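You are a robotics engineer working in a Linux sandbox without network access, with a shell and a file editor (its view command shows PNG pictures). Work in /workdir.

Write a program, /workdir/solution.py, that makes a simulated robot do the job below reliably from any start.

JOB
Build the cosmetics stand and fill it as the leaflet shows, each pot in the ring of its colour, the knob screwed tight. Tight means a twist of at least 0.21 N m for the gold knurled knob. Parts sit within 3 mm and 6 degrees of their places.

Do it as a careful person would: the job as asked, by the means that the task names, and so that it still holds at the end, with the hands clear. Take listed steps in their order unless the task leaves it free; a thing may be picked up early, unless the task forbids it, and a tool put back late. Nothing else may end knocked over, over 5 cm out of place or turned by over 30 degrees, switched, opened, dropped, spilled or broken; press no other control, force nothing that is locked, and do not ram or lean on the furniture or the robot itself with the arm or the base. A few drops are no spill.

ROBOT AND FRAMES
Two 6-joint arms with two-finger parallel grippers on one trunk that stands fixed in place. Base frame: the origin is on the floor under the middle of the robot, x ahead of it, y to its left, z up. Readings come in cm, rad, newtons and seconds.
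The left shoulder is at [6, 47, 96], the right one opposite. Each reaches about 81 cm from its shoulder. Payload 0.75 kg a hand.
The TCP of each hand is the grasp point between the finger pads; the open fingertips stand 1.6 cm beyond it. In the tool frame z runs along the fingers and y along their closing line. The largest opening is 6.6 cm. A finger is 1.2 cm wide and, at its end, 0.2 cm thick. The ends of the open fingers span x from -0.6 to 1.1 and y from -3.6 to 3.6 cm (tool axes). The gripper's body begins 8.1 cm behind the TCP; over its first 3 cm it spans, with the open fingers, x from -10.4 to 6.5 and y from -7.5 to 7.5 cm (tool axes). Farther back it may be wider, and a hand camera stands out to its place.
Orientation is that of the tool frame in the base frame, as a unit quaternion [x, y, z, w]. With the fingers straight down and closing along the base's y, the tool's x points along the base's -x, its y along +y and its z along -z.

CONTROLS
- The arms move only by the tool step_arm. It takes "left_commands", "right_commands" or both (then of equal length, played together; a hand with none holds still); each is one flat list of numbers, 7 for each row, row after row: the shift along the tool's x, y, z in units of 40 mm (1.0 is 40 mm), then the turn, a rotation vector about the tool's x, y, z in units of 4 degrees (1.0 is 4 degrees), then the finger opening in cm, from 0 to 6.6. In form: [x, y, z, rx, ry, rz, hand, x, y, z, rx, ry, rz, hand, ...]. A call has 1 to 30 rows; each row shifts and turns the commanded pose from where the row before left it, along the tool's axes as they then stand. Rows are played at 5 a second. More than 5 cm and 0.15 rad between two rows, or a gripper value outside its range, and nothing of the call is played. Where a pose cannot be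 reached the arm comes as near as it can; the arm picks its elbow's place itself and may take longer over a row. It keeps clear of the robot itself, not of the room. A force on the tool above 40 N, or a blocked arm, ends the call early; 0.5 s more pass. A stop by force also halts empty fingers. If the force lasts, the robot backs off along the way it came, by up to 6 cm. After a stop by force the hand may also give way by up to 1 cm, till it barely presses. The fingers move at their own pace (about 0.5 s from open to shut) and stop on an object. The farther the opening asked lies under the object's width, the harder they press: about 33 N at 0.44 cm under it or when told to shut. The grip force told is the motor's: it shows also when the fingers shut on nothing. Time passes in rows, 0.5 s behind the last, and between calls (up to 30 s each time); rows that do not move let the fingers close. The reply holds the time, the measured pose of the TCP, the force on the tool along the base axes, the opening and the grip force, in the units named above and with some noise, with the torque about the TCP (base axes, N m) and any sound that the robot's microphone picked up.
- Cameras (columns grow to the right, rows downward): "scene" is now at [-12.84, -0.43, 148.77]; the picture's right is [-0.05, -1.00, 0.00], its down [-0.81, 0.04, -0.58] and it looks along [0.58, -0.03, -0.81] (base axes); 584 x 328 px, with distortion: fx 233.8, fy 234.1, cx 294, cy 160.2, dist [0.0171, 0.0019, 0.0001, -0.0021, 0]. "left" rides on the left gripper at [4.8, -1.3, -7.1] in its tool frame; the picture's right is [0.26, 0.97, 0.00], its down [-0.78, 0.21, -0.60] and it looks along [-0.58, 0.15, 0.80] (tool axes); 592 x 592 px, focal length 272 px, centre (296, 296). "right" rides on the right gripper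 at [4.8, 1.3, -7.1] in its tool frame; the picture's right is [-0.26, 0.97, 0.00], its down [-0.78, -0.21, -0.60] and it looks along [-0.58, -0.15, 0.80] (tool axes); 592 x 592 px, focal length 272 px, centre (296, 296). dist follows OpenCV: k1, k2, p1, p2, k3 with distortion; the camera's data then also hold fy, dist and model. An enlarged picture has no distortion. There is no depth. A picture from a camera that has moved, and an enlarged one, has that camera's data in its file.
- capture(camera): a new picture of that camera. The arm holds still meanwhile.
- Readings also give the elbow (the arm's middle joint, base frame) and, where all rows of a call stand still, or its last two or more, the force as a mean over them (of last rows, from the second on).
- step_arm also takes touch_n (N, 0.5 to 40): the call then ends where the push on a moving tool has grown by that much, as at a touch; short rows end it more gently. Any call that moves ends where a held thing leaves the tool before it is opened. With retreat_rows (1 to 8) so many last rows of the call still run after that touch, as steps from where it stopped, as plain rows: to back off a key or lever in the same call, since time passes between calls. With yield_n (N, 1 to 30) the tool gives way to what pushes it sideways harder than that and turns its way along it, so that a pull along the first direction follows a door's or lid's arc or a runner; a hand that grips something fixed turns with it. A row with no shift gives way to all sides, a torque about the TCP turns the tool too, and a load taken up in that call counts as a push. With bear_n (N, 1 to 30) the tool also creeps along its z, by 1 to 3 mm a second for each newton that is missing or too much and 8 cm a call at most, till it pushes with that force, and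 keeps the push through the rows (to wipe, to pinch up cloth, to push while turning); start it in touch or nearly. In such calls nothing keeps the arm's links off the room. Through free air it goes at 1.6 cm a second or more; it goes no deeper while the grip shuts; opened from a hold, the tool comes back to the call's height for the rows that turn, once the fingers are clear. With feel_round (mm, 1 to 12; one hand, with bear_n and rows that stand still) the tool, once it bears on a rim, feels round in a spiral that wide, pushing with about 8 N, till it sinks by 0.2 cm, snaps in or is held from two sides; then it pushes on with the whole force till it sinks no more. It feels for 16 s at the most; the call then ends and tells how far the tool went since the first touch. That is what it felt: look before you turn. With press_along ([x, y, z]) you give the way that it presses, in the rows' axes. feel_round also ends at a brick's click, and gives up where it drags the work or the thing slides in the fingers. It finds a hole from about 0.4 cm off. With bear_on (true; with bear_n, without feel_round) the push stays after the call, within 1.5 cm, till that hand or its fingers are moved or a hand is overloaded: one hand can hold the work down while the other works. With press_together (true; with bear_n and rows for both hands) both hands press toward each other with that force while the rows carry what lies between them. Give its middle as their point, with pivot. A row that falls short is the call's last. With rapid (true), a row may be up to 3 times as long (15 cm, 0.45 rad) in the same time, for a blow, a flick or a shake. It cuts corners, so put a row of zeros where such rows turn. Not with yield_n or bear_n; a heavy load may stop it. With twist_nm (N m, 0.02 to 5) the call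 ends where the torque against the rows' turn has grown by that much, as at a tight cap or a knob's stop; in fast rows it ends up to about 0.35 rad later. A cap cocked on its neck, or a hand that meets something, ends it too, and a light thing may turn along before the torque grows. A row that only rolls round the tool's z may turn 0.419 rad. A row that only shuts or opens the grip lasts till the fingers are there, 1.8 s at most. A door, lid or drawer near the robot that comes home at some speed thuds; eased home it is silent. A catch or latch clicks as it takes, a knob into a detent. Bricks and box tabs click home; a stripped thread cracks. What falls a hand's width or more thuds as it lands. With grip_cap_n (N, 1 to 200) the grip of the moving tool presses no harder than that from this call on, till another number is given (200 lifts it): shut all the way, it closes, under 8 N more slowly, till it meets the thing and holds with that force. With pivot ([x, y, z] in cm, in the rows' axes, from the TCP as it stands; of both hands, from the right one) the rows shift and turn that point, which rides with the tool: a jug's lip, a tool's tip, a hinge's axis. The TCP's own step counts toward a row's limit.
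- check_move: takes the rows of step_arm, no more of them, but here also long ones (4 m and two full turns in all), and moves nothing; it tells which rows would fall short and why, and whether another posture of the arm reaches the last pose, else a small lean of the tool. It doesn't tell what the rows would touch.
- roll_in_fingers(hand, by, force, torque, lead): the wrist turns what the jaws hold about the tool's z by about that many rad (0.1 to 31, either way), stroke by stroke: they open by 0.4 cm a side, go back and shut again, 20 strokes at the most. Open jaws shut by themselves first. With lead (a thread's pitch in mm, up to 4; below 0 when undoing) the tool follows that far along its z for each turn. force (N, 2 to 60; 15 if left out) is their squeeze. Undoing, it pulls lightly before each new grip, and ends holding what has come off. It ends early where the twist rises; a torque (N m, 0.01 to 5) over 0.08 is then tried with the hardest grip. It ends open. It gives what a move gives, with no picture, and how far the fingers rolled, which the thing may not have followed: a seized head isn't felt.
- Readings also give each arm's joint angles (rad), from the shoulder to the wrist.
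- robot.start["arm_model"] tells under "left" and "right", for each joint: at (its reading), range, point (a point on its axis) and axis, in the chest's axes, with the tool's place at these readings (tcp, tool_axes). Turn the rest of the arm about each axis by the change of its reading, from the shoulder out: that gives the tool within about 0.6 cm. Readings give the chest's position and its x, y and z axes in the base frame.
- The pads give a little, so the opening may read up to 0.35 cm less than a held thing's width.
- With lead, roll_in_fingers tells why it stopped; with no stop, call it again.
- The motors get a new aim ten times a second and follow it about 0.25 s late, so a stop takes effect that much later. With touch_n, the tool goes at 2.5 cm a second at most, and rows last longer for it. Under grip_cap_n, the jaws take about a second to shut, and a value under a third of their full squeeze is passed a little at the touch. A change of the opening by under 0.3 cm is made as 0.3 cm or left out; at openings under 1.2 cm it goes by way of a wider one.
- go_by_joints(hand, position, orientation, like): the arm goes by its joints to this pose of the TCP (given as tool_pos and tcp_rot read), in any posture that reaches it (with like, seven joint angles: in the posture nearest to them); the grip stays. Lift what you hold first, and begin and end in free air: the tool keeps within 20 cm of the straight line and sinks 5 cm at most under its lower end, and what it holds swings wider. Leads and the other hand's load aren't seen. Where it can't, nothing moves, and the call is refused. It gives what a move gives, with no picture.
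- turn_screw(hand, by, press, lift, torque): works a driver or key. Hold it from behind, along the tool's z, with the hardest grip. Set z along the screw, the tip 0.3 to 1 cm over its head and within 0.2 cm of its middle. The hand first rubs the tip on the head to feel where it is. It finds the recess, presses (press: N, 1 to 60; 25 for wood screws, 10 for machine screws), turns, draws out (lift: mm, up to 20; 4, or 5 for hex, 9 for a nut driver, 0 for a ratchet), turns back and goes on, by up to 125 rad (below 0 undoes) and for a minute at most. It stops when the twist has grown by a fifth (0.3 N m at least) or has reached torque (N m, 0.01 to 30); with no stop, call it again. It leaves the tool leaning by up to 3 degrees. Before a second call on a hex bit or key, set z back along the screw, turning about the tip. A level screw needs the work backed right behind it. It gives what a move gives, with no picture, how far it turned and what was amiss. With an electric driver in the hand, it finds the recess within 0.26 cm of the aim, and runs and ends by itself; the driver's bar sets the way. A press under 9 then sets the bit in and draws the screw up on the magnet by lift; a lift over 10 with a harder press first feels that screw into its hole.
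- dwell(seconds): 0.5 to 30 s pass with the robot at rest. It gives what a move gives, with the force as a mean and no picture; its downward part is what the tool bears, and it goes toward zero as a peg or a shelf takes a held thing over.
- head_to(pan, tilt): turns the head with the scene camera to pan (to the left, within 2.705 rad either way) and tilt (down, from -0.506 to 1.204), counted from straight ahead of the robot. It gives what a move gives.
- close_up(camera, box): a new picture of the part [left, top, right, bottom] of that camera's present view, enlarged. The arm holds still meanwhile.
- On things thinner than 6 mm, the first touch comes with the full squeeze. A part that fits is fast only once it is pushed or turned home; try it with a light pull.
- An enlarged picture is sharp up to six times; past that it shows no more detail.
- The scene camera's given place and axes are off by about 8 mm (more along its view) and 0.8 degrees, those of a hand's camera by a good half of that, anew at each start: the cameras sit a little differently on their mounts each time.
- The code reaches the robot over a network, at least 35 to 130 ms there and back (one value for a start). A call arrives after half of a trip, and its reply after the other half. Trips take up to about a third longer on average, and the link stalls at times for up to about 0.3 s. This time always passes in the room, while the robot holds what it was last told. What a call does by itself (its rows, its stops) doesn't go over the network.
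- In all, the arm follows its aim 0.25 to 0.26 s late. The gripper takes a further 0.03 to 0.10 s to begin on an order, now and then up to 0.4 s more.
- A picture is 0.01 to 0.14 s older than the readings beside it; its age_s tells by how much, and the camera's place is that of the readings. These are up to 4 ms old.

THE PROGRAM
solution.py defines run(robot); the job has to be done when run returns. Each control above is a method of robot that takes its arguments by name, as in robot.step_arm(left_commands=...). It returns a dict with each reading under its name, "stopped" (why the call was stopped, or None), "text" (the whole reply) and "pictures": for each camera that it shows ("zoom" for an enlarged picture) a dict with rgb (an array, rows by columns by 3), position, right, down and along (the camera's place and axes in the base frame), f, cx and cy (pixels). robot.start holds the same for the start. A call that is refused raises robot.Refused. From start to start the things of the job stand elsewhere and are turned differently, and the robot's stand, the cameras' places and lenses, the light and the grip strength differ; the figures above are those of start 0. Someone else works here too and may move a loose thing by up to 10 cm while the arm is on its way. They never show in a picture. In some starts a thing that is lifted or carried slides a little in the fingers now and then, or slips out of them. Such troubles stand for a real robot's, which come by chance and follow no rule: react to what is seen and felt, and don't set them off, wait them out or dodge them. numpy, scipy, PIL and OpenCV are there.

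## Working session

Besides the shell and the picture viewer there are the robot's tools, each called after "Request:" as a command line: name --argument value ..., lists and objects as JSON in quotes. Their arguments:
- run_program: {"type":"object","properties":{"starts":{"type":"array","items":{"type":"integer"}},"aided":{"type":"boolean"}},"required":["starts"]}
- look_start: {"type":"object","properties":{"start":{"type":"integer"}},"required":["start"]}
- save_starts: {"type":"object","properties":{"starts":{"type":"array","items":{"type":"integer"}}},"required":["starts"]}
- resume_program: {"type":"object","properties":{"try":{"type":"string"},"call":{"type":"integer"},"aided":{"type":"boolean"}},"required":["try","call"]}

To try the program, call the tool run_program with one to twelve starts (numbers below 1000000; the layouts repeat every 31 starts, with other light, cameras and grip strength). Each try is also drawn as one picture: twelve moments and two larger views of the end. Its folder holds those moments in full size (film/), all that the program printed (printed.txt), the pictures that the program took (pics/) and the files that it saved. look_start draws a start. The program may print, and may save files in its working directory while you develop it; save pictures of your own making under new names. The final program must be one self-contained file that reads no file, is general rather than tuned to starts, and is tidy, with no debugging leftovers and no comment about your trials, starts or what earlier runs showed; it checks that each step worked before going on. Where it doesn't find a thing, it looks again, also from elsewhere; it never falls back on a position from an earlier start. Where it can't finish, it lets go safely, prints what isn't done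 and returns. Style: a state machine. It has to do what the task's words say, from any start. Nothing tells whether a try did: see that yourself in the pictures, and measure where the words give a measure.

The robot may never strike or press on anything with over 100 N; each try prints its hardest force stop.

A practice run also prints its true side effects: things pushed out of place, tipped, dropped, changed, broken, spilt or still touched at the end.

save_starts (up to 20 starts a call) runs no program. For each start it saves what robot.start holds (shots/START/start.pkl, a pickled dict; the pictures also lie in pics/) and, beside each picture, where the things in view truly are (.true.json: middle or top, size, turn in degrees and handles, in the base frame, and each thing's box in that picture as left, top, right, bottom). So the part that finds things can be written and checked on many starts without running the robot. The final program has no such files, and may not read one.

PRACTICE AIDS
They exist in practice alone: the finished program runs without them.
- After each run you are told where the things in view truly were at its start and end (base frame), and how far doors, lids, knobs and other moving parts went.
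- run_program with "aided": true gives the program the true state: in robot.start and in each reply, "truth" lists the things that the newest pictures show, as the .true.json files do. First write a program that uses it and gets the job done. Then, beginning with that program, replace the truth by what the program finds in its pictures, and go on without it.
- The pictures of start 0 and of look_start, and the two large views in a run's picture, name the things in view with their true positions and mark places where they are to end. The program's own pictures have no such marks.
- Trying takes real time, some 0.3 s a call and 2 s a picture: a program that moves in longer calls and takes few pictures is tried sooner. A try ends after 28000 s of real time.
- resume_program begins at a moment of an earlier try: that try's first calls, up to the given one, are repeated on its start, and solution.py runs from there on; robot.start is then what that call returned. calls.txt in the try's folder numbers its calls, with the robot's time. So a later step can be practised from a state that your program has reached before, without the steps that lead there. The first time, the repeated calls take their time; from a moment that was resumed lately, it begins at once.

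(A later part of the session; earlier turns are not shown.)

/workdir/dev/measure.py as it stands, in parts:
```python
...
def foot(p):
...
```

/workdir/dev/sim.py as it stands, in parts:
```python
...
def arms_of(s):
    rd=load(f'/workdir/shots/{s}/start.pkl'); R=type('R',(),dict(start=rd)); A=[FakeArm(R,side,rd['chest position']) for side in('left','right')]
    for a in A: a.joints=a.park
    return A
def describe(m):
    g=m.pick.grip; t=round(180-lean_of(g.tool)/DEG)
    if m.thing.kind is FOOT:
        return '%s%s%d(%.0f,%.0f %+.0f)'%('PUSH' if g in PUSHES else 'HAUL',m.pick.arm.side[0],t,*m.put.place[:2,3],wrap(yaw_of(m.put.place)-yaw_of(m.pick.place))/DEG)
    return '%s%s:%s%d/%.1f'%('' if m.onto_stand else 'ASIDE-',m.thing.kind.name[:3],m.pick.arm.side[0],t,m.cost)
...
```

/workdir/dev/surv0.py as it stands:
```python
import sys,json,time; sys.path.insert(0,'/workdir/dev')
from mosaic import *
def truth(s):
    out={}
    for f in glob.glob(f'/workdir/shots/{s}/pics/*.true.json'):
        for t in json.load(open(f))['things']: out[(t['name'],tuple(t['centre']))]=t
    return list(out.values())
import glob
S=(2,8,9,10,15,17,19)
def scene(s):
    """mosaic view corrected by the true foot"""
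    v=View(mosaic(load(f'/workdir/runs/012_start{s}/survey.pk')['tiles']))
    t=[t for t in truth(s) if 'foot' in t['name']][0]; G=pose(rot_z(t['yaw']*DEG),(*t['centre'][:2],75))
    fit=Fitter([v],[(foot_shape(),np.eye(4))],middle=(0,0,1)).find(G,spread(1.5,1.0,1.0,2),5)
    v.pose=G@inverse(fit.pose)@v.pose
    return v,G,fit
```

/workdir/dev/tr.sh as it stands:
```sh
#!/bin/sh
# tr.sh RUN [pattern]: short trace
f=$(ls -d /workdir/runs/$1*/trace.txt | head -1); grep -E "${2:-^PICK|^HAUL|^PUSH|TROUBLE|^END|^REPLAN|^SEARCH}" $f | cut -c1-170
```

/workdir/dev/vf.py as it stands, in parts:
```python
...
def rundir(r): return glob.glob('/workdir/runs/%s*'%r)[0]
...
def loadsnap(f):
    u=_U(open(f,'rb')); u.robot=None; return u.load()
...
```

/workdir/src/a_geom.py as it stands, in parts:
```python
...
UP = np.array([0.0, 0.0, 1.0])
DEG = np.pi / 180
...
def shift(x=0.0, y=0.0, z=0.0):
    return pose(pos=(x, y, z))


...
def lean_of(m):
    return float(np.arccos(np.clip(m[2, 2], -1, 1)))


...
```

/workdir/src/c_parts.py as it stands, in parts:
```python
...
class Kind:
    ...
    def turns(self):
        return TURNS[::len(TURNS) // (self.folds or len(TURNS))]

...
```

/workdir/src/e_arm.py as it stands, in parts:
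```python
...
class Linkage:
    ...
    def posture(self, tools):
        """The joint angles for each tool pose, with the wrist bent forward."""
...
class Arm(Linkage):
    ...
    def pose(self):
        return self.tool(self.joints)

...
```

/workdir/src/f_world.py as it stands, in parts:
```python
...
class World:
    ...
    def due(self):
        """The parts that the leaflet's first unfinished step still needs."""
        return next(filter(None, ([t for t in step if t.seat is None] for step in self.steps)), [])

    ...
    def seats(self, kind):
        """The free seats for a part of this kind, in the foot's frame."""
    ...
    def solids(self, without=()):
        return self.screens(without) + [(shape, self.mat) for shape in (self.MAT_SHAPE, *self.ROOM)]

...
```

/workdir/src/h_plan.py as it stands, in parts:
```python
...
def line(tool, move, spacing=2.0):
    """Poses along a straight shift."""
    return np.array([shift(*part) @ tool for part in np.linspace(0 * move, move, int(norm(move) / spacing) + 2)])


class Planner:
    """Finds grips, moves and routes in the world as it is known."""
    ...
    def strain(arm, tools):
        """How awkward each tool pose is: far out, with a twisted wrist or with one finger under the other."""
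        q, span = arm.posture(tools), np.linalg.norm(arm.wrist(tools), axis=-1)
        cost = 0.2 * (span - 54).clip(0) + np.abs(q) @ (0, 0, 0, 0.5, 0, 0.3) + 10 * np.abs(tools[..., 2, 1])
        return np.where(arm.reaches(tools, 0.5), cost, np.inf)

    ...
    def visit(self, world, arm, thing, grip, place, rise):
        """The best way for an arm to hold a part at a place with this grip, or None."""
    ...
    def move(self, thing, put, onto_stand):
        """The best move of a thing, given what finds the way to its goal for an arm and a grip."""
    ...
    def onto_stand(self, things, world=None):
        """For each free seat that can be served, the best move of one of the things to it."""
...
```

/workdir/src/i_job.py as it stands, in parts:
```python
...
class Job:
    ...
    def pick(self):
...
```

```bash
cd /workdir; for s in 1 2 3 4; do stat -c '%w %y %n' runs/037_start$s/trace.txt; done; for r in 037_start2 037_start3 037_start4; do echo "== $r"; dev/tr.sh $r | grep -v "no way to move" | head -42; done; nproc; free -g
```

```text
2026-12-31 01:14:17.185296610 +0000 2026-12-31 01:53:09.241394972 +0000 runs/037_start1/trace.txt
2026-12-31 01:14:16.721296590 +0000 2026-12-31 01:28:33.710755249 +0000 runs/037_start2/trace.txt
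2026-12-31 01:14:16.289296572 +0000 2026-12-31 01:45:03.497374484 +0000 runs/037_start3/trace.txt
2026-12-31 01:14:17.021296603 +0000 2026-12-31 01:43:32.949370665 +0000 runs/037_start4/trace.txt
== 037_start2
HAUL c73 t104 real87 HAUL l30 to (43,-0) +0
PICK c96 t135 real114 column l57 cost 3.8 from [26.9, 28.1, 74.0] lean 0
PICK c143 t190 real188 yellow pot r30 cost 1.0 from [28.8, -2.9, 74.6] lean 17
  TROUBLE the right arm stopped: stopped in row 5 (right hand): the force on the tool passed its limit at 41 N (the readings are from after the stop); the commanded pose 
REPLAN c182 t243 real265 
HAUL c199 t260 real284 HAUL l30 to (37,-2) +0
PICK c226 t293 real319 purple pot r30 cost 1.8 from [44.2, -23.5, 75.0] lean 0
PICK c271 t349 real384 blue pot r30 cost 1.8 from [42.3, -30.4, 75.0] lean 0
PICK c307 t398 real438 yellow pot l42 cost 2.0 from [36.3, -16.5, 75.1] lean 0
SEARCH c350 t451 real503 
SEARCH c370 t477 real532 
SEARCH c390 t503 real560 
SEARCH c410 t529 real591 
SEARCH c430 t556 real622 
SEARCH c450 t583 real652 
SEARCH c470 t610 real683 
SEARCH c490 t636 real714 
SEARCH c510 t662 real744 
SEARCH c530 t688 real772 
SEARCH c550 t714 real801 
SEARCH c570 t739 real829 
END c590 t764 real857
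== 037_start3
HAUL c70 t100 real85 HAUL l30 to (37,1) +0
PICK c94 t133 real117 column r57 cost 2.5 from [23.2, 4.2, 75.0] lean 0
PICK c148 t205 real207 yellow pot l30 cost 1.0 from [51.0, 4.5, 75.0] lean 0
PICK c180 t244 real251 green pot r30 cost 1.8 from [47.0, -29.6, 75.0] lean 0
PICK c224 t306 real316 purple pot r30 cost 1.9 from [21.7, -20.2, 75.0] lean 0
HAUL c253 t344 real365 HAUL l30 to (37,-0) -60
PICK c283 t391 real432 blue pot r30 cost 2.5 from [38.8, -37.9, 74.0] lean 0
PICK c319 t443 real486 divider r40 cost 2.0 from [44.6, -10.0, 75.0] lean 0
PICK c356 t489 real550 divider r40 cost 2.2 from [44.3, -14.0, 75.0] lean 0
HAUL c397 t536 real621 HAUL l30 to (38,1) +75
PICK c422 t573 real673 divider r40 cost 2.3 from [44.3, -18.0, 75.0] lean 0
  TROUBLE the divider sticks on its way down
REPLAN c478 t638 real779 
  TROUBLE the divider sticks on its way down
REPLAN c526 t694 real874 
PICK c542 t710 real902 divider r32 cost 2.4 from [44.3, -18.0, 74.7] lean 0
PICK c587 t761 real986 ASIDE lipstick r35 cost 1.2 from [33.4, -21.3, 75.0] lean 0
HAUL c614 t799 real1027 HAUL l30 to (38,0) +60
PICK c643 t839 real1088 divider r32 cost 2.9 from [44.3, -21.9, 75.0] lean 0
  TROUBLE the stand is not where it was
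REPLAN c666 t870 real1127 
  TROUBLE the stand is not where it was
REPLAN c679 t887 real1153 
PICK c696 t908 real1190 divider r40 cost 4.8 from [44.2, -22.0, 74.8] lean 0
  TROUBLE the stand is not where it was
REPLAN c719 t938 real1226 
PICK c735 t958 real1253 divider r40 cost 6.8 from [44.4, -22.0, 74.8] lean 0
  TROUBLE the stand is not where it was
REPLAN c759 t990 real1290 
PICK c776 t1010 real1324 divider r32 cost 6.9 from [44.8, -22.0, 74.9] lean 0
  TROUBLE the stand is not where it was
REPLAN c799 t1040 real1361 
PICK c815 t1060 real1394 divider r40 cost 8.8 from [44.9, -22.0, 74.8] lean 0
  TROUBLE the stand is not where it was
REPLAN c838 t1091 real1433 
PICK c854 t1112 real1468 divider r32 cost 8.9 from [44.9, -22.0, 74.8] lean 0
  TROUBLE the stand is not where it was
REPLAN c877 t1142 real1503 
PICK c895 t1164 real1545 divider r40 cost 10.9 from [44.7, -22.0, 74.7] lean 1
  TROUBLE the stand is not where it was
REPLAN c919 t1196 real1585 
PICK c936 t1218 real1622 divider r32 cost 10.9 from [44.9, -22.0, 74.8] lean 0
== 037_start4
HAUL c69 t90 real83 HAUL l30 to (40,3) +0
  TROUBLE the stand is not where it was
HAUL c82 t105 real99 HAUL l15 to (40,3) +0
PICK c106 t141 real135 column l57 cost 2.5 from [56.5, 25.4, 75.0] lean 0
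PICK c149 t196 real213 yellow pot r30 cost 2.2 from [45.5, -9.4, 75.0] lean 0
HAUL c194 t255 real278 HAUL l15 to (37,-0) +0
PICK c217 t284 real310 purple pot r30 cost 1.6 from [56.9, -37.5, 74.0] lean 0
PICK c249 t324 real355 green pot r30 cost 2.0 from [41.7, -38.4, 74.0] lean 0
HAUL c285 t371 real410 HAUL r15 to (37,-1) -60
PICK c312 t415 real457 blue pot r30 cost 2.4 from [31.7, -34.5, 74.5] lean 15
PICK c345 t461 real505 divider r40 cost 1.9 from [54.5, -9.3, 75.0] lean 0
PICK c414 t576 real726 divider r40 cost 2.1 from [54.5, -13.3, 75.0] lean 0
HAUL c454 t624 real794 HAUL r30 to (38,-0) +75
PICK c479 t666 real853 divider r40 cost 2.1 from [54.5, -17.3, 75.0] lean 0
HAUL c519 t710 real933 HAUL r30 to (38,0) +60
PICK c543 t746 real989 divider r40 cost 2.6 from [54.5, -21.3, 75.0] lean 0
PICK c593 t816 real1114 tray l35 cost 4.6 from [54.4, 39.9, 75.0] lean 0
PICK c633 t866 real1185 lipstick r35 cost 0.7 from [58.3, -30.2, 75.0] lean 0
PICK c666 t906 real1234 lipstick r35 cost 1.2 from [51.3, -31.8, 75.0] lean 0
PICK c704 t956 real1298 lipstick r35 cost 1.5 from [48.6, -36.5, 74.0] lean 0
SEARCH c743 t1011 real1371 
SEARCH c763 t1040 real1402 
SEARCH c783 t1069 real1436 
SEARCH c803 t1097 real1467 
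SEARCH c823 t1126 real1499 
SEARCH c843 t1154 real1530 
SEARCH c863 t1183 real1563 
SEARCH c883 t1212 real1597 
SEARCH c903 t1241 real1632 
SEARCH c923 t1269 real1666 
SEARCH c943 t1297 real1699 
SEARCH c963 t1323 real1727 
END c983 t1350 real1756
2
               total        used        free      shared  buff/cache   available
Mem:               3           0           2           0           0           3
Swap:              0           0           0
```

```bash
cd /workdir; cat dev/simfrom.py dev/sim.py dev/core.py; ls runs/037_start2/snap | tail -60 | head -12;  ls runs/037_start4/snap | tail -60 | head -12
```

```text
import vf
from sim import *
d=vf.loadsnap(glob.glob(vf.rundir(sys.argv[1])+'/snap/'+sys.argv[2]+'*')[0]); W=d['world']; vars(W).setdefault('mirages',[])
import core
for k in ('World','Planner','Arm','Trouble'): assert getattr(vf,k) is getattr(core,k)
sim(0,W)
"""offline planner test on the true layouts"""
from surv0 import *
def world_of(s,rng):
    T=truth(s); W=World()
    def named(n): 
        out=[]
        for t in T:
            if (t['name'].endswith(n) or n=='tray' and n in t['name']) and all(norm(np.subtract(t['centre'],o['centre']))>.5 for o in out): out.append(t)
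        return out
    dv=sorted(named('divider'),key=lambda t:-t['centre'][1]); a=(dv[0]['yaw']*DEG+np.pi/2)%np.pi-np.pi/2
    a=bearing(np.subtract(dv[0]['centre'],dv[-1]['centre']))-np.pi/2
    W.mat=pose(rot_z(a),np.r_[dv[0]['centre'][:2],75]-rot_z(a)@RACKS[0])
    f=named('foot')[0]; W.foot.pose=pose(rot_z(f['yaw']*DEG),(*f['centre'][:2],75))
    W.rings=dict(zip([p.colour for p in POTS],rng.permutation(4)))
    for kind in dict.fromkeys(t.kind for t in W.parts):
        ths=[t for t in W.parts if t.kind is kind]; tr=named(kind.name)
        for k,th in enumerate(ths):
            if kind is DIVIDER: th.pose=W.holders(kind)[k]; continue
            if k<len(tr):
                t=tr[k]; c=np.array(t['centre'])
                if t['tilt']>60: rot=rot_z(t['yaw']*DEG)@rot_y(t['tilt']*DEG)
                elif t['tilt']>2: rot=rot_of(np.cross(UP,W.off_mat(c)[1])*t['tilt']*DEG)@rot_z(t['yaw']*DEG)
                else: rot=rot_z(t['yaw']*DEG)
                th.pose=pose(rot,c-rot[:,2]*kind.height/2)
            elif kind is WASHER: th.pose=W.holders(kind)[0]
            else:
                at={DISH:(-11,35,0),KNOB:(-13,10,0),TRAY:(12,33,0),COLUMN:(-12,-11,0),SPACER:(2,-12,0)}.get(kind,(0,-35,0))
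                th.pose=W.mat@shift(*at)
                while W.crowded(kind,th.pose) and False: th.pose=shift(y=1)@th.pose
    return W
class FakeArm(Arm):
    joints=None
def arms_of(s):
    rd=load(f'/workdir/shots/{s}/start.pkl'); R=type('R',(),dict(start=rd)); A=[FakeArm(R,side,rd['chest position']) for side in('left','right')]
    for a in A: a.joints=a.park
    return A
def describe(m):
    g=m.pick.grip; t=round(180-lean_of(g.tool)/DEG)
    if m.thing.kind is FOOT:
        return '%s%s%d(%.0f,%.0f %+.0f)'%('PUSH' if g in PUSHES else 'HAUL',m.pick.arm.side[0],t,*m.put.place[:2,3],wrap(yaw_of(m.put.place)-yaw_of(m.pick.place))/DEG)
    return '%s%s:%s%d/%.1f'%('' if m.onto_stand else 'ASIDE-',m.thing.kind.name[:3],m.pick.arm.side[0],t,m.cost)
def go(W,A,arm,tool,opening):
    r=Planner(W,A).route(arm,arm.joints,arm.posture(tool),opening)
    if not r: raise Trouble('no way')
def sim(s,W=None):
    rng=np.random.default_rng(s); W=W or world_of(s,rng); A=arms_of(s); out=[]; t0=time.time(); tr=0
    while W.due() and len(out)<45:
        t=time.time(); m=Planner(W,A).next_move(W.due()); t=time.time()-t
        if not m: out.append('STUCK '+str([(t.kind.name,t.pose[:3,3].round(0).tolist(),round(lean_of(t.pose)/DEG)) for t in W.due()])); break
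        out.append(describe(m)+('[%.0fs]'%t if t>4 else '')); arm=m.pick.arm; th=m.thing; t=time.time()
        try:
            if th is W.foot: W.foot.pose=m.put.place@inverse(m.pick.place)@W.foot.pose
            else:
                th.pose=shift(z=-th.kind.drop*m.onto_stand)@m.put.place
                if m.onto_stand: th.seat=min(W.seats(th.kind),key=lambda x:apart(W.foot.pose@x,m.put.place)[0])
            arm.joints=arm.posture(shift(*m.put.back)@m.put.tool); go(W,A,arm,arm.tool(arm.park),m.put.opening)
        except Trouble as e:
            out.append('TROUBLE '+str(e)); break
        tr+=time.time()-t
    print(s,'%.0fs(route %.0f)'%(time.time()-t0,tr),len(out),' '.join(out),flush=True)
    return W
if __name__=='__main__':
    for s in sys.argv[1:]: sim(int(s))
import glob as _g
for _f in sorted(_g.glob('/workdir/src/*.py')):
    exec(compile(open(_f).read(),_f,'exec'),globals())
import pickle
def load(f): return pickle.load(open(f,'rb'))
def overlay(view,bodies,others=(),spacing=4,col=(255,0,255),im=None,scale=1):
    if im is None:
        im=(255*(view.rgb/255.)**0.8).astype(np.uint8)
        if scale!=1: im=cv2.resize(im,None,fx=scale,fy=scale,interpolation=cv2.INTER_CUBIC)
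    p,t=visible_edges(view,bodies,others,spacing)
    if len(p):
        for u in view.project(p)[0]:
            u=(u+0.5)*scale-0.5
            cv2.circle(im,(int(u[0]*16),int(u[1]*16)),12,col,-1,cv2.LINE_AA,4)
    return im
def sheet(ims,f,cols=3,w=None):
    if w: ims=[cv2.resize(i,(w,int(i.shape[0]*w/i.shape[1])),interpolation=cv2.INTER_AREA) for i in ims]
    H=max(i.shape[0] for i in ims); W=max(i.shape[1] for i in ims)
    M=np.zeros(((len(ims)+cols-1)//cols*H,min(cols,len(ims))*W,3),np.uint8)
    for k,i in enumerate(ims): M[k//cols*H:k//cols*H+i.shape[0],k%cols*W:k%cols*W+i.shape[1]]=i
    cv2.imwrite(f,M[...,::-1])
def label(im,t):
    cv2.putText(im,t,(4,16),0,0.55,(0,0,0),3); cv2.putText(im,t,(4,16),0,0.55,(255,255,0),1); return im
def view_of(rgb,f,centre,P):
    return View(dict(rgb=rgb,f=f,cx=centre[0]+.5,cy=centre[1]+.5,right=P[:3,0],down=P[:3,1],along=P[:3,2],position=P[:3,3]))
np.set_printoptions(suppress=True,linewidth=170)
0296_RELEASE.pk
0300_SURVEY.pk
0307_CHOOSE.pk
0307_PICK.pk
0316_CARRY.pk
0317_INSERT.pk
0331_RELEASE.pk
0335_SURVEY.pk
0342_CHOOSE.pk
0342_RECOVER.pk
0344_SURVEY.pk
0350_SEARCH.pk
0693_RELEASE.pk
0697_SURVEY.pk
0704_CHOOSE.pk
0704_PICK.pk
0712_CARRY.pk
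0713_INSERT.pk
0724_RELEASE.pk
0728_SURVEY.pk
0735_CHOOSE.pk
0735_RECOVER.pk
0737_SURVEY.pk
0743_SEARCH.pk
```

View /workdir/runs/037_start2/film.png

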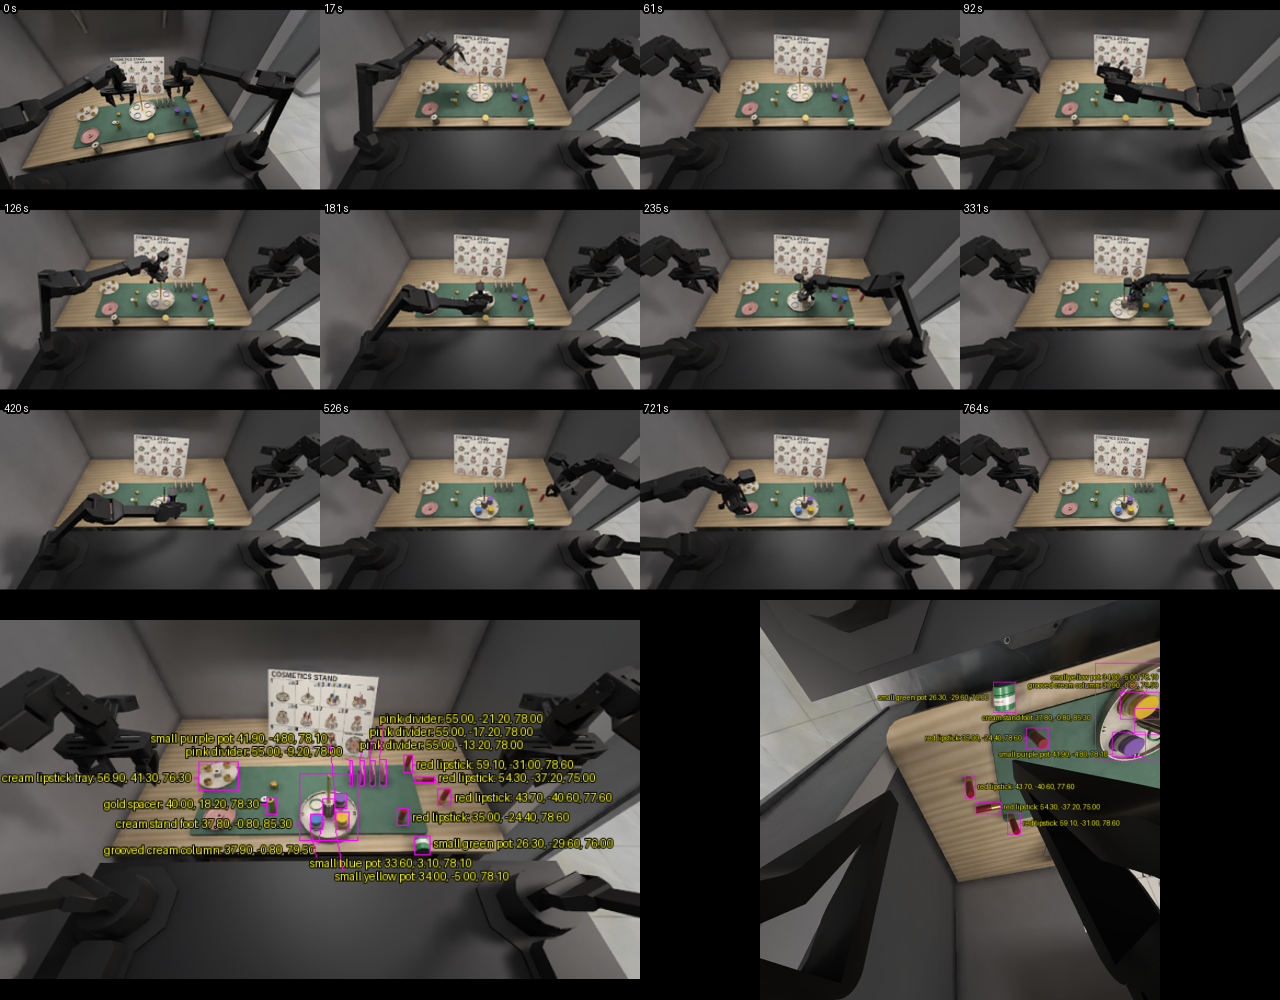

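```bash
cd /workdir/dev; cat > p3.py <<'E'
import vf
from sim import *
d=vf.loadsnap(glob.glob(vf.rundir(sys.argv[1])+'/snap/'+sys.argv[2]+'*')[0]); W=d['world']; A=arms_of(0)
for th in W.due():
    if th.pose is None: continue
    print(th.kind.name,th.pose[:3,3].round(1),'axis',th.pose[:3,2].round(2),'mat',W.mat[:2,3].round(1),'foot',W.foot.pose[:2,3].round(1))
    P=Planner(W,A)
    for gi,g in enumerate(th.kind.grips):
        for a in A:
            tools=th.pose@th.kind.turns@g.tool
            st=np.maximum(P.strain(a,tools),P.strain(a,shift(z=4)@tools)); k=st.argmin()
            v=P.pick(a,th,g)
            gap=P.gap(a,a.posture(line(tools[k],UP*4)),g.width,P.solids(a,W,th)) if st[k]<99 else -9
            put=[P.put(W,a,th,g,s) for s in W.seats(th.kind)]
            rests=[r for r in P.rests(th,False)]
            nr=sum(bool(P.visit(W,a,th,g,r,4)) for r in rests)
            if st[k]<99: print(' grip',gi,'tilt',round(180-lean_of(g.tool)/DEG),a.side[0],'strain %.1f gap %.2f'%(st[k],gap),'q',a.posture(tools[k]).round(1),'pick',v and round(v.cost,1),'put',[p and round(p.cost,1) for p in put],'upright rests',nr,'/',len(rests))
E
python3 p3.py 037_start2 0342_CHOOSE; python3 p3.py 037_start4 0735_CHOOSE
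```

```text
green pot [ 27.7 -31.1  76. ] axis [-1.    0.05 -0.01] mat [45.8  4.4] foot [37.3 -2.3]
 grip 0 tilt 30 r strain 0.9 gap -9.03 q [ 1.5  0.7  2.7 -1.7  1.1  0.3] pick None put [None] upright rests 5 / 8
 grip 1 tilt 20 r strain 0.9 gap -8.90 q [ 1.6  0.9  2.6 -1.6  1.2  0.3] pick None put [None] upright rests 4 / 8
 grip 2 tilt 42 r strain 3.4 gap -8.69 q [ 1.4  0.5  2.6 -1.4  0.9 -0.4] pick None put [None] upright rests 5 / 8
 grip 3 tilt 10 r strain 0.9 gap -9.01 q [ 1.7  1.   2.5 -1.5  1.4  0.4] pick None put [None] upright rests 4 / 8
 grip 4 tilt 52 r strain 0.9 gap -5.66 q [ 1.2  0.4  2.7 -1.8  0.7 -0.1] pick None put [None] upright rests 5 / 8
 grip 5 tilt 55 r strain 0.9 gap -4.53 q [ 1.2  0.3  2.7 -1.8  0.6 -0.2] pick None put [None] upright rests 5 / 8
 grip 6 tilt 62 r strain 1.0 gap -2.70 q [ 1.1  0.2  2.7 -1.7  0.4 -0.4] pick None put [None] upright rests 4 / 8
 grip 7 tilt 75 r strain 3.4 gap -0.20 q [ 1.   0.3  2.5 -0.7  0.6 -1.5] pick None put [None] upright rests 0 / 8
 grip 8 tilt 90 r strain 0.7 gap 1.12 q [ 0.7  0.2  2.5 -0.   0.4 -2.4] pick 0.7 put [None] upright rests 0 / 8
 grip 9 tilt 90 r strain 0.2 gap 0.79 q [ 0.7  0.2  2.5 -0.   0.4  0.8] pick 0.2 put [None] upright rests 0 / 8
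 grip 10 tilt 110 r strain 1.0 gap 1.00 q [ 0.5  0.4  2.3  0.3  0.8 -2.8] pick 1.0 put [None] upright rests 0 / 8
 grip 11 tilt 110 r strain 0.2 gap 1.00 q [0.5 0.4 2.3 0.3 0.8 0.4] pick 0.2 put [None] upright rests 0 / 8
 grip 12 tilt 125 r strain 3.4 gap -0.34 q [ 0.6  0.6  2.   0.2  1.2 -2.6] pick None put [None] upright rests 0 / 8
 grip 13 tilt 125 r strain 0.3 gap 0.35 q [0.5 0.5 2.1 0.3 1.1 0.3] pick 1.8 put [None] upright rests 0 / 8
lipstick [ 30.5 -28.   74.9] axis [-1.    0.01  0.01] mat [46.   5.7] foot [39.3  0.9]
 grip 0 tilt 35 r strain 0.9 gap -8.87 q [ 1.5  0.6  2.6 -1.8  1.   0.1] pick None put [np.float64(2.7)] upright rests 4 / 8
 grip 1 tilt 25 r strain 0.9 gap -8.99 q [ 1.6  0.8  2.6 -1.7  1.1  0.2] pick None put [np.float64(3.1)] upright rests 4 / 8
 grip 2 tilt 45 r strain 0.9 gap -8.20 q [ 1.3  0.5  2.6 -1.8  0.8 -0. ] pick None put [np.float64(2.9)] upright rests 5 / 8
 grip 3 tilt 12 r strain 0.9 gap -8.96 q [ 1.6  1.   2.5 -1.6  1.3  0.3] pick None put [None] upright rests 4 / 8
 grip 4 tilt 55 r strain 0.9 gap -5.53 q [ 1.2  0.4  2.6 -1.7  0.6 -0.2] pick None put [None] upright rests 4 / 8
 grip 5 tilt 65 r strain 0.9 gap -3.01 q [ 1.1  0.3  2.6 -1.5  0.4 -0.6] pick None put [np.float64(3.7)] upright rests 4 / 8
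 grip 6 tilt 55 r strain 0.9 gap -4.84 q [ 1.2  0.4  2.6 -1.7  0.6 -0.3] pick None put [None] upright rests 4 / 8
 grip 7 tilt 62 r strain 0.9 gap -3.00 q [ 1.1  0.3  2.6 -1.5  0.4 -0.5] pick None put [np.float64(3.5)] upright rests 4 / 8
 grip 8 tilt 75 r strain 3.4 gap -0.53 q [ 1.   0.3  2.4 -0.6  0.6 -1.6] pick None put [None] upright rests 4 / 8
 grip 9 tilt 90 r strain 0.7 gap 0.54 q [ 0.8  0.3  2.4  0.   0.5 -2.4] pick 1.6 put [None] upright rests 0 / 8
 grip 10 tilt 90 r strain 0.2 gap 0.54 q [0.8 0.3 2.4 0.  0.5 0.8] pick 1.1 put [None] upright rests 0 / 8
 grip 11 tilt 110 r strain 1.0 gap 0.39 q [ 0.6  0.4  2.2  0.3  0.8 -2.7] pick 2.4 put [None] upright rests 0 / 8
 grip 12 tilt 110 r strain 0.3 gap 0.39 q [0.6 0.4 2.2 0.3 0.8 0.4] pick 1.7 put [None] upright rests 0 / 8
 grip 13 tilt 125 r strain 1.0 gap 0.32 q [ 0.5  0.6  2.   0.3  1.1 -2.8] pick 2.8 put [None] upright rests 0 / 8
 grip 14 tilt 125 r strain 0.3 gap 0.32 q [0.5 0.6 2.  0.3 1.1 0.3] pick 2.0 put [None] upright rests 0 / 8
```

```bash
cd /workdir/dev; cat > p4.py <<'E'
import vf
from sim import *
d=vf.loadsnap(glob.glob(vf.rundir(sys.argv[1])+'/snap/'+sys.argv[2]+'*')[0]); W=d['world']; A=arms_of(0)
th=W.due()[0]; P=Planner(W,A); start=th.pose
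for r in P.rests(th,True):
    if lean_of(r)<1: continue
    th.pose=start
    m=P.move(th,lambda arm,grip:P.visit(W,arm,th,grip,r,4),False)
    th.pose=r; Q=Planner(W,A); o=[]
    for gi,g in enumerate(th.kind.grips):
        for a in A:
            v=Q.pick(a,th,g)
            if v: o.append('%s%d:%.1f'%(a.side[0],round(180-lean_of(g.tool)/DEG),v.cost))
    print(r[:3,3].round(0),r[:3,2].round(1),m and describe(m),' '.join(o),'->',[describe(x) for x in Q.onto_stand([th])])
E
python3 p4.py 037_start2 0342_CHOOSE; python3 p4.py 037_start4 0735_CHOOSE
```

```text
[51. 27. 77.] [-0.9  0.4  0. ] None l62:5.2 l75:4.9 l90:0.0 l110:0.0 -> ['gre:l62/8.7']
[57. 24. 77.] [-0.9  0.4  0. ] None l62:5.1 l75:4.9 l90:0.7 -> ['gre:l62/8.6']
[35. 12. 77.] [-0.6  0.8  0. ] None l62:5.2 l75:4.9 l90:4.8 l90:0.8 l110:1.1 l125:1.1 -> ['gre:l62/8.7']
[54.  6. 77.] [-0.8  0.7  0. ] None  -> []
[ 44. -18.  77.] [-0.8 -0.6  0. ] ASIDE-gre:r90/3.4 r62:5.2 r75:4.9 r90:0.0 r110:0.0 -> []
[ 48. -28.  77.] [-0.9 -0.4  0. ] ASIDE-gre:r90/3.4 r62:5.2 r75:4.9 r90:4.8 r90:0.0 r110:0.0 -> []
[ 35. -15.  77.] [-0.7 -0.7  0. ] ASIDE-gre:r90/3.4 r55:5.8 r62:5.2 r75:4.9 r90:4.8 r90:0.0 r110:0.0 -> []
[ 41. -18.  77.] [-0.8 -0.6  0. ] ASIDE-gre:r90/3.4 r62:5.2 r75:4.9 r90:4.8 r90:0.0 r110:0.0 -> []
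[55. 30. 76.] [-0.9  0.3  0. ] None l90:0.8 l110:1.4 -> ['lip:l90/5.1']
[58. 40. 76.] [-1.   0.1  0. ] None l90:0.8 l110:1.5 -> ['lip:l90/5.1']
[38. 15. 76.] [-0.7  0.7  0. ] None l90:0.8 -> ['lip:l90/5.1']
[57.  9. 76.] [-0.8  0.6  0. ] None l90:1.7 -> ['lip:l90/6.0']
[ 46. -15.  76.] [-0.8 -0.6  0. ] ASIDE-lip:r90/5.1 r90:0.8 r110:1.4 -> []
[ 52. -27.  76.] [-0.9 -0.4  0. ] ASIDE-lip:r90/5.1 r90:0.8 r110:1.4 r125:2.3 -> []
[ 38. -15.  76.] [-0.7 -0.7  0. ] ASIDE-lip:r90/5.1 r90:0.8 -> []
[ 46. -15.  76.] [-0.8 -0.6  0. ] ASIDE-lip:r90/5.1 r90:0.8 r110:1.4 -> []
```

```bash
cd /workdir; python3 - <<'E'
import re
for r in ('037_start1','037_start3','037_start4','037_start2'):
    L=open(f'runs/{r}/trace.txt').read().split('\n'); on=False; print('==',r)
    for l in L:
        if re.match('[A-Z]',l): on=l.startswith(('HAUL','PUSH'))
        if on and (l[0]=='H' or 'fit' in l or 'TROU' in l or r=='037_start3' and 'glide' in l and int(l.split()[1][1:])>614): print(re.sub('doubt mm.*','',l)[:130])
E
```

```text
== 037_start1
HAUL c122 t156 real164 HAUL l30 to (37,0) +0
   fit015 foot m0.84 n918 moved [0.09, -0.11, 0.03] [0.1, -0.1, 0.0] 
   fit016 foot m0.84 n877 moved [-0.65, 0.8, -0.03] [0.2, 0.0, -0.5] 
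HAUL c309 t385 real431 HAUL l30 to (37,-0) -60
   fit057 foot m0.84 n938 moved [0.02, -0.05, 0.01] [0.0, -0.0, 0.1] 
   fit058 foot m0.83 n945 moved [-0.04, 0.17, -0.0] [0.1, -0.0, 0.0] 
HAUL c480 t604 real705 HAUL r30 to (38,-0) +60
   fit109 foot m0.83 n902 moved [0.02, -0.03, -0.01] [0.0, -0.0, -0.1] 
   fit110 foot m0.85 n900 moved [-0.3, -0.42, -0.02] [-0.0, 0.0, -0.3] 
HAUL c587 t745 real908 HAUL r30 to (39,-0) +59
   fit136 foot m0.84 n943 moved [0.14, -0.07, 0.03] [-0.2, -0.2, -0.1] 
   fit137 foot m0.82 n963 moved [-0.32, -0.34, 0.01] [-0.0, 0.0, -1.0] 
HAUL c612 t781 real966 HAUL r30 to (40,-0) +30
   fit138 foot m0.86 n936 moved [0.03, -0.01, -0.02] [-0.0, -0.0, -0.1] 
   fit139 foot m0.85 n849 moved [-0.16, -0.31, -0.01] [-0.0, 0.0, -0.1] 
   fit289 foot m0.68 n699 moved [0.19, -0.06, -0.19] [0.1, 0.1, -2.7] 
   fit290 foot m0.68 n416 moved [0.22, -0.9, 0.12] [-0.1, 0.1, -3.3] 
== 037_start3
HAUL c70 t100 real85 HAUL l30 to (37,1) +0
   fit001 foot m0.88 n764 moved [-0.0, -0.02, 0.0] [0.1, 0.0, 0.0] 
   fit002 foot m0.89 n723 moved [-0.16, 0.24, 0.01] [0.0, 0.0, -0.5] 
HAUL c253 t344 real365 HAUL l30 to (37,-0) -60
   fit049 foot m0.85 n899 moved [0.04, -0.03, 0.02] [0.0, -0.0, 0.1] 
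   fit050 foot m0.88 n898 moved [-1.01, 2.32, 0.02] [0.0, 0.0, -4.0] 
HAUL c397 t536 real621 HAUL l30 to (38,1) +75
   fit093 foot m0.84 n904 moved [0.03, 0.01, -0.03] [-0.0, -0.0, -0.3] 
   fit094 foot m0.80 n866 moved [-0.22, 0.61, 0.0] [0.1, -0.0, -0.3] 
HAUL c614 t799 real1027 HAUL l30 to (38,0) +60
   fit156 foot m0.84 n943 moved [-0.01, -0.02, 0.03] [0.0, 0.0, -0.1] 
   glide c621 [0.71, -1.15, -2.19] got [0.76, -1.14, -2.19] F [-7.0, 9.0, -1.0] w 2.42 
   glide c622 [0.08, -0.28, -0.52] got [0.06, -0.27, -0.52] F [-8.0, 10.0, -0.0] w 2.42 
   glide c623 [0.08, -0.15, -0.26] got [0.09, -0.13, -0.24] F [-7.0, 9.0, -1.0] w 2.42 
   glide c625 [0.0, 0.0, 2.5] got [-0.17, 0.14, 0.73] F [-8.0, 9.0, -11.0] w 0.82 
   glide c626 [0.0, 0.0, 1.77] got [0.07, 0.03, 0.96] F [-2.0, 3.0, -13.0] w 0.82 
   glide c629 [0.0, 0.0, -3.11] got [0.15, -0.27, -2.18] F [2.0, -3.0, 2.0] w 0.82 
   glide c630 [0.0, 0.0, -0.4] got [0.14, 0.0, -0.05] F [1.0, -3.0, 4.0] w 0.82 
   glide c631 [0.0, 0.0, -0.4] got [0.34, 0.16, -0.07] F [3.0, -3.0, 8.0] w 0.82 
   glide c632 [0.0, 0.0, -0.4] got [0.19, -0.06, -0.14] F [-0.0, 1.0, 7.0] w 0.82 
   glide c633 [0.0, 0.0, -0.4] got [0.12, 0.03, -0.02] F [4.0, -4.0, 13.0] w 0.82 
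   glide c635 [-3.49, 0.3, 6.76] got [-3.01, 0.57, 4.86] F [1.0, -1.0, -7.0] w 2.42 
   fit157 foot FAILED moved [0.0, 0.0, 0.0] [0.0, 0.0, 0.0] 
== 037_start4
HAUL c69 t90 real83 HAUL l30 to (40,3) +0
   fit001 foot FAILED moved [0.0, 0.0, 0.0] [0.0, 0.0, 0.0] 
  TROUBLE the stand is not where it was
HAUL c82 t105 real99 HAUL l15 to (40,3) +0
   fit002 foot m0.83 n909 moved [-0.0, -0.09, -0.01] [-0.0, -0.0, -0.1] 
   fit003 foot m0.85 n964 moved [-0.16, 0.24, 0.04] [0.0, 0.0, -0.1] 
HAUL c194 t255 real278 HAUL l15 to (37,-0) +0
   fit028 foot m0.83 n1042 moved [0.02, -0.01, 0.05] [0.0, 0.1, 0.0] 
   fit029 foot m0.82 n1046 moved [0.21, -0.22, 0.03] [0.0, 0.0, -0.2] 
HAUL c285 t371 real410 HAUL r15 to (37,-1) -60
   fit052 foot m0.77 n1072 moved [-0.01, 0.03, -0.01] [0.0, 0.0, -0.0] 
   fit053 foot m0.81 n1125 moved [0.03, -0.12, 0.06] [0.1, -0.0, 0.4] 
HAUL c454 t624 real794 HAUL r30 to (38,-0) +75
   fit105 foot m0.77 n850 moved [0.07, 0.03, 0.01] [-0.0, -0.1, -0.1] 
   fit106 foot m0.79 n909 moved [-0.48, -0.35, 0.0] [0.0, 0.0, -0.4] 
HAUL c519 t710 real933 HAUL r30 to (38,0) +60
   fit123 foot m0.82 n842 moved [0.09, 0.08, 0.04] [-0.0, -0.0, -0.3] 
   fit124 foot m0.80 n899 moved [-0.23, -0.57, 0.01] [-0.0, 0.0, -0.1] 
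== 037_start2
HAUL c73 t104 real87 HAUL l30 to (43,-0) +0
   fit001 foot m0.90 n745 moved [0.03, -0.03, 0.01] [0.0, 0.0, -0.0] 
   fit002 foot m0.90 n700 moved [0.13, -0.04, 0.03] [0.0, 0.0, -0.0] 
HAUL c199 t260 real284 HAUL l30 to (37,-2) +0
   fit028 foot m0.88 n982 moved [-0.04, -0.02, 0.02] [0.1, -0.0, 0.0] 
   fit029 foot m0.86 n931 moved [-0.06, 0.1, 0.02] [0.1, 0.1, -0.1] 
```

```bash
cd /workdir; cat > dev/seg.sh <<'E'
#!/bin/sh
# seg.sh RUN from_call to_call : trace between two state lines
f=$(ls -d /workdir/runs/$1*/trace.txt | head -1)
awk -v a=$2 -v b=$3 '/^[A-Z]/{c=substr($2,2)+0} c>=a&&c<=b{print}' $f | sed 's/doubt mm.*//; s/ real[0-9]*//; s/, / /g; s/rel goal/rel/' | cut -c1-${4:-150}
E
chmod +x dev/seg.sh; dev/seg.sh 037_start1 182 232; dev/seg.sh 037_start1 333 360
```

```text
CHOOSE c182 t235 
PICK c182 t235 purple pot r30 cost 1.4 from [45.3 -32.5 74.0] lean 0
   fit027 purple pot m0.80 n442 moved [0.16 0.15 -0.03] [-0.1 0.0 -0.0] 
   settle True rounds 2 miss [0.0 0.08 0.1] [0.1 -0.2 0.2]
   glide c187 [-1.19 0.39 -2.17] got [-1.17 0.32 -2.09] F [3.0 1.0 3.0] w 5.63 
   glide c188 [-0.31 0.14 -0.6] got [-0.31 0.18 -0.54] F [3.0 0.0 4.0] w 5.63 
   glide c189 [-0.15 0.0 -0.32] got [-0.11 -0.03 -0.36] F [3.0 1.0 3.0] w 5.63 
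   grip 0.0 -> 3.89 4.5 tool moved [-0.07 -0.0 -0.15]
   glide c191 [0.0 0.0 4.6] got [-0.5 -0.07 3.26] F [-2.0 -0.0 -7.0] w 3.9 rel [-18.37 24.6 1.15] [0.8 -2.0 0.0]
   glide c192 [0.0 0.0 1.34] got [0.13 0.05 1.14] F [-0.0 0.0 -7.0] w 3.9 rel [-18.53 24.48 2.29] [0.8 -2.0 0.0]
CARRY c192 t255 
INSERT c193 t261 
   fit028 purple pot m0.36 n717 moved [0.46 0.19 -0.06] [6.7 -2.0 0.0] 
   fit029 purple pot m0.33 n647 moved [0.81 0.63 -1.9] [11.8 -7.8 0.0] 
  TROUBLE the purple pot is not to be seen in the hand
RECOVER c195 t261 
   glide c198 [-0.12 -0.25 0.49] got [-0.12 -0.16 -0.17] F [4.0 6.0 -4.0] w 3.88 rel [0.14 0.07 3.18] [-0.1 -0.3 -0.0]
SURVEY c198 t265 
REPLAN c205 t268 
CARRY c205 t268 
INSERT c206 t273 
   fit030 purple pot m0.35 n726 moved [0.08 0.09 -0.73] [8.5 -6.2 0.0] 
   fit031 purple pot m0.33 n662 moved [0.64 0.57 -1.9] [12.2 -15.2 -0.1] 
  TROUBLE the purple pot is not to be seen in the hand
RECOVER c208 t273 
   glide c211 [-0.32 -0.14 0.49] got [-0.25 -0.17 -0.24] F [5.0 8.0 -4.0] w 3.88 rel [0.04 -0.08 3.07] [-0.2 -0.0 -0.0]
SURVEY c211 t277 
REPLAN c218 t280 
CARRY c218 t280 
SET_DOWN c219 t284 
   fit032 purple pot m0.37 n728 moved [0.08 0.02 -0.69] [1.2 -10.0 -0.0] 
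   fit033 purple pot m0.36 n646 moved [1.16 -0.08 -2.27] [-2.0 -18.7 -0.4] 
   settle True rounds 2 miss [-0.13 -0.15 -0.08] [-0.2 0.1 -0.2]
   glide c224 [0.0 0.0 -1.02] got [-0.05 0.02 -0.98] F [2.0 1.0 8.0] w 3.89 
RELEASE c224 t290 
   grip 5.6 -> 5.59 0.1 tool moved [-0.25 -0.07 -0.44]
   glide c226 [-3.5 -0.0 6.76] got [-3.45 0.16 6.05] F [9.0 6.0 -6.0] w 5.59 
   fit034 purple pot m0.80 n666 moved [0.73 -0.16 0.04] [-0.1 -0.2 -0.0] 
SURVEY c228 t293 
CHOOSE c333 t423 
PICK c333 t423 blue pot r20 cost 3.7 from [35.8 -32.0 74.0] lean 0
   fit059 blue pot m0.83 n443 moved [0.07 0.06 -0.14] [0.2 -0.1 0.0] 
   settle True rounds 2 miss [0.04 0.1 0.14] [-0.1 0.2 -0.2]
   glide c338 [0.52 0.71 -2.3] got [0.48 0.59 -2.32] F [-6.0 -2.0 5.0] w 5.61 
   glide c339 [0.14 0.3 -0.55] got [0.11 0.4 -0.58] F [-5.0 -3.0 4.0] w 5.61 
   glide c340 [0.07 -0.01 -0.25] got [0.03 0.01 -0.27] F [-6.0 -2.0 5.0] w 5.61 
   grip 0.0 -> 3.96 3.7 tool moved [0.11 0.12 0.01]
   glide c342 [0.0 0.0 4.6] got [-0.13 0.06 4.0] F [-2.0 1.0 -8.0] w 3.96 rel [-29.79 -7.65 1.9] [0.5 0.3 -0.0]
CARRY c342 t438 
  TROUBLE the right arm stopped: stopped in row 5 (right hand): the held thing left the tool; the commanded pose is now the measured one
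RECOVER c343 t441 
SURVEY c345 t443 
CHOOSE c352 t446 
PICK c352 t446 blue pot r42 cost 3.4 from [38.6 -32.7 76.0] lean 89
   fit060 blue pot m0.18 n449 moved [-1.9 -1.19 0.81] [-0.0 -0.1 2.3] 
CHOOSE c355 t452 
PICK c355 t452 blue pot r42 cost 3.7 from [32.9 -32.8 75.8] lean 89
   fit061 blue pot m0.89 n425 moved [-0.02 0.14 -0.04] [-0.3 -0.7 0.1] 
   settle True rounds 2 miss [0.03 0.0 0.01] [0.0 0.1 -0.2]
   glide c360 [-1.74 0.71 -1.79] got [-1.75 0.62 -1.82] F [4.0 -0.0 3.0] w 5.58 
   glide c361 [-0.4 0.26 -0.37] got [-0.42 0.27 -0.32] F [4.0 -1.0 3.0] w 5.58 
   glide c362 [-0.18 0.07 -0.26] got [-0.16 0.1 -0.25] F [4.0 1.0 3.0] w 5.58 
   grip 0.0 -> 3.96 3.4 tool moved [-0.17 0.01 -0.19]
   glide c364 [0.0 0.0 4.6] got [-0.08 -0.02 3.8] F [10.0 2.0 -8.0] w 3.96 rel [1.58 -32.55 3.48] [-0.8 89.2 0.0]
```

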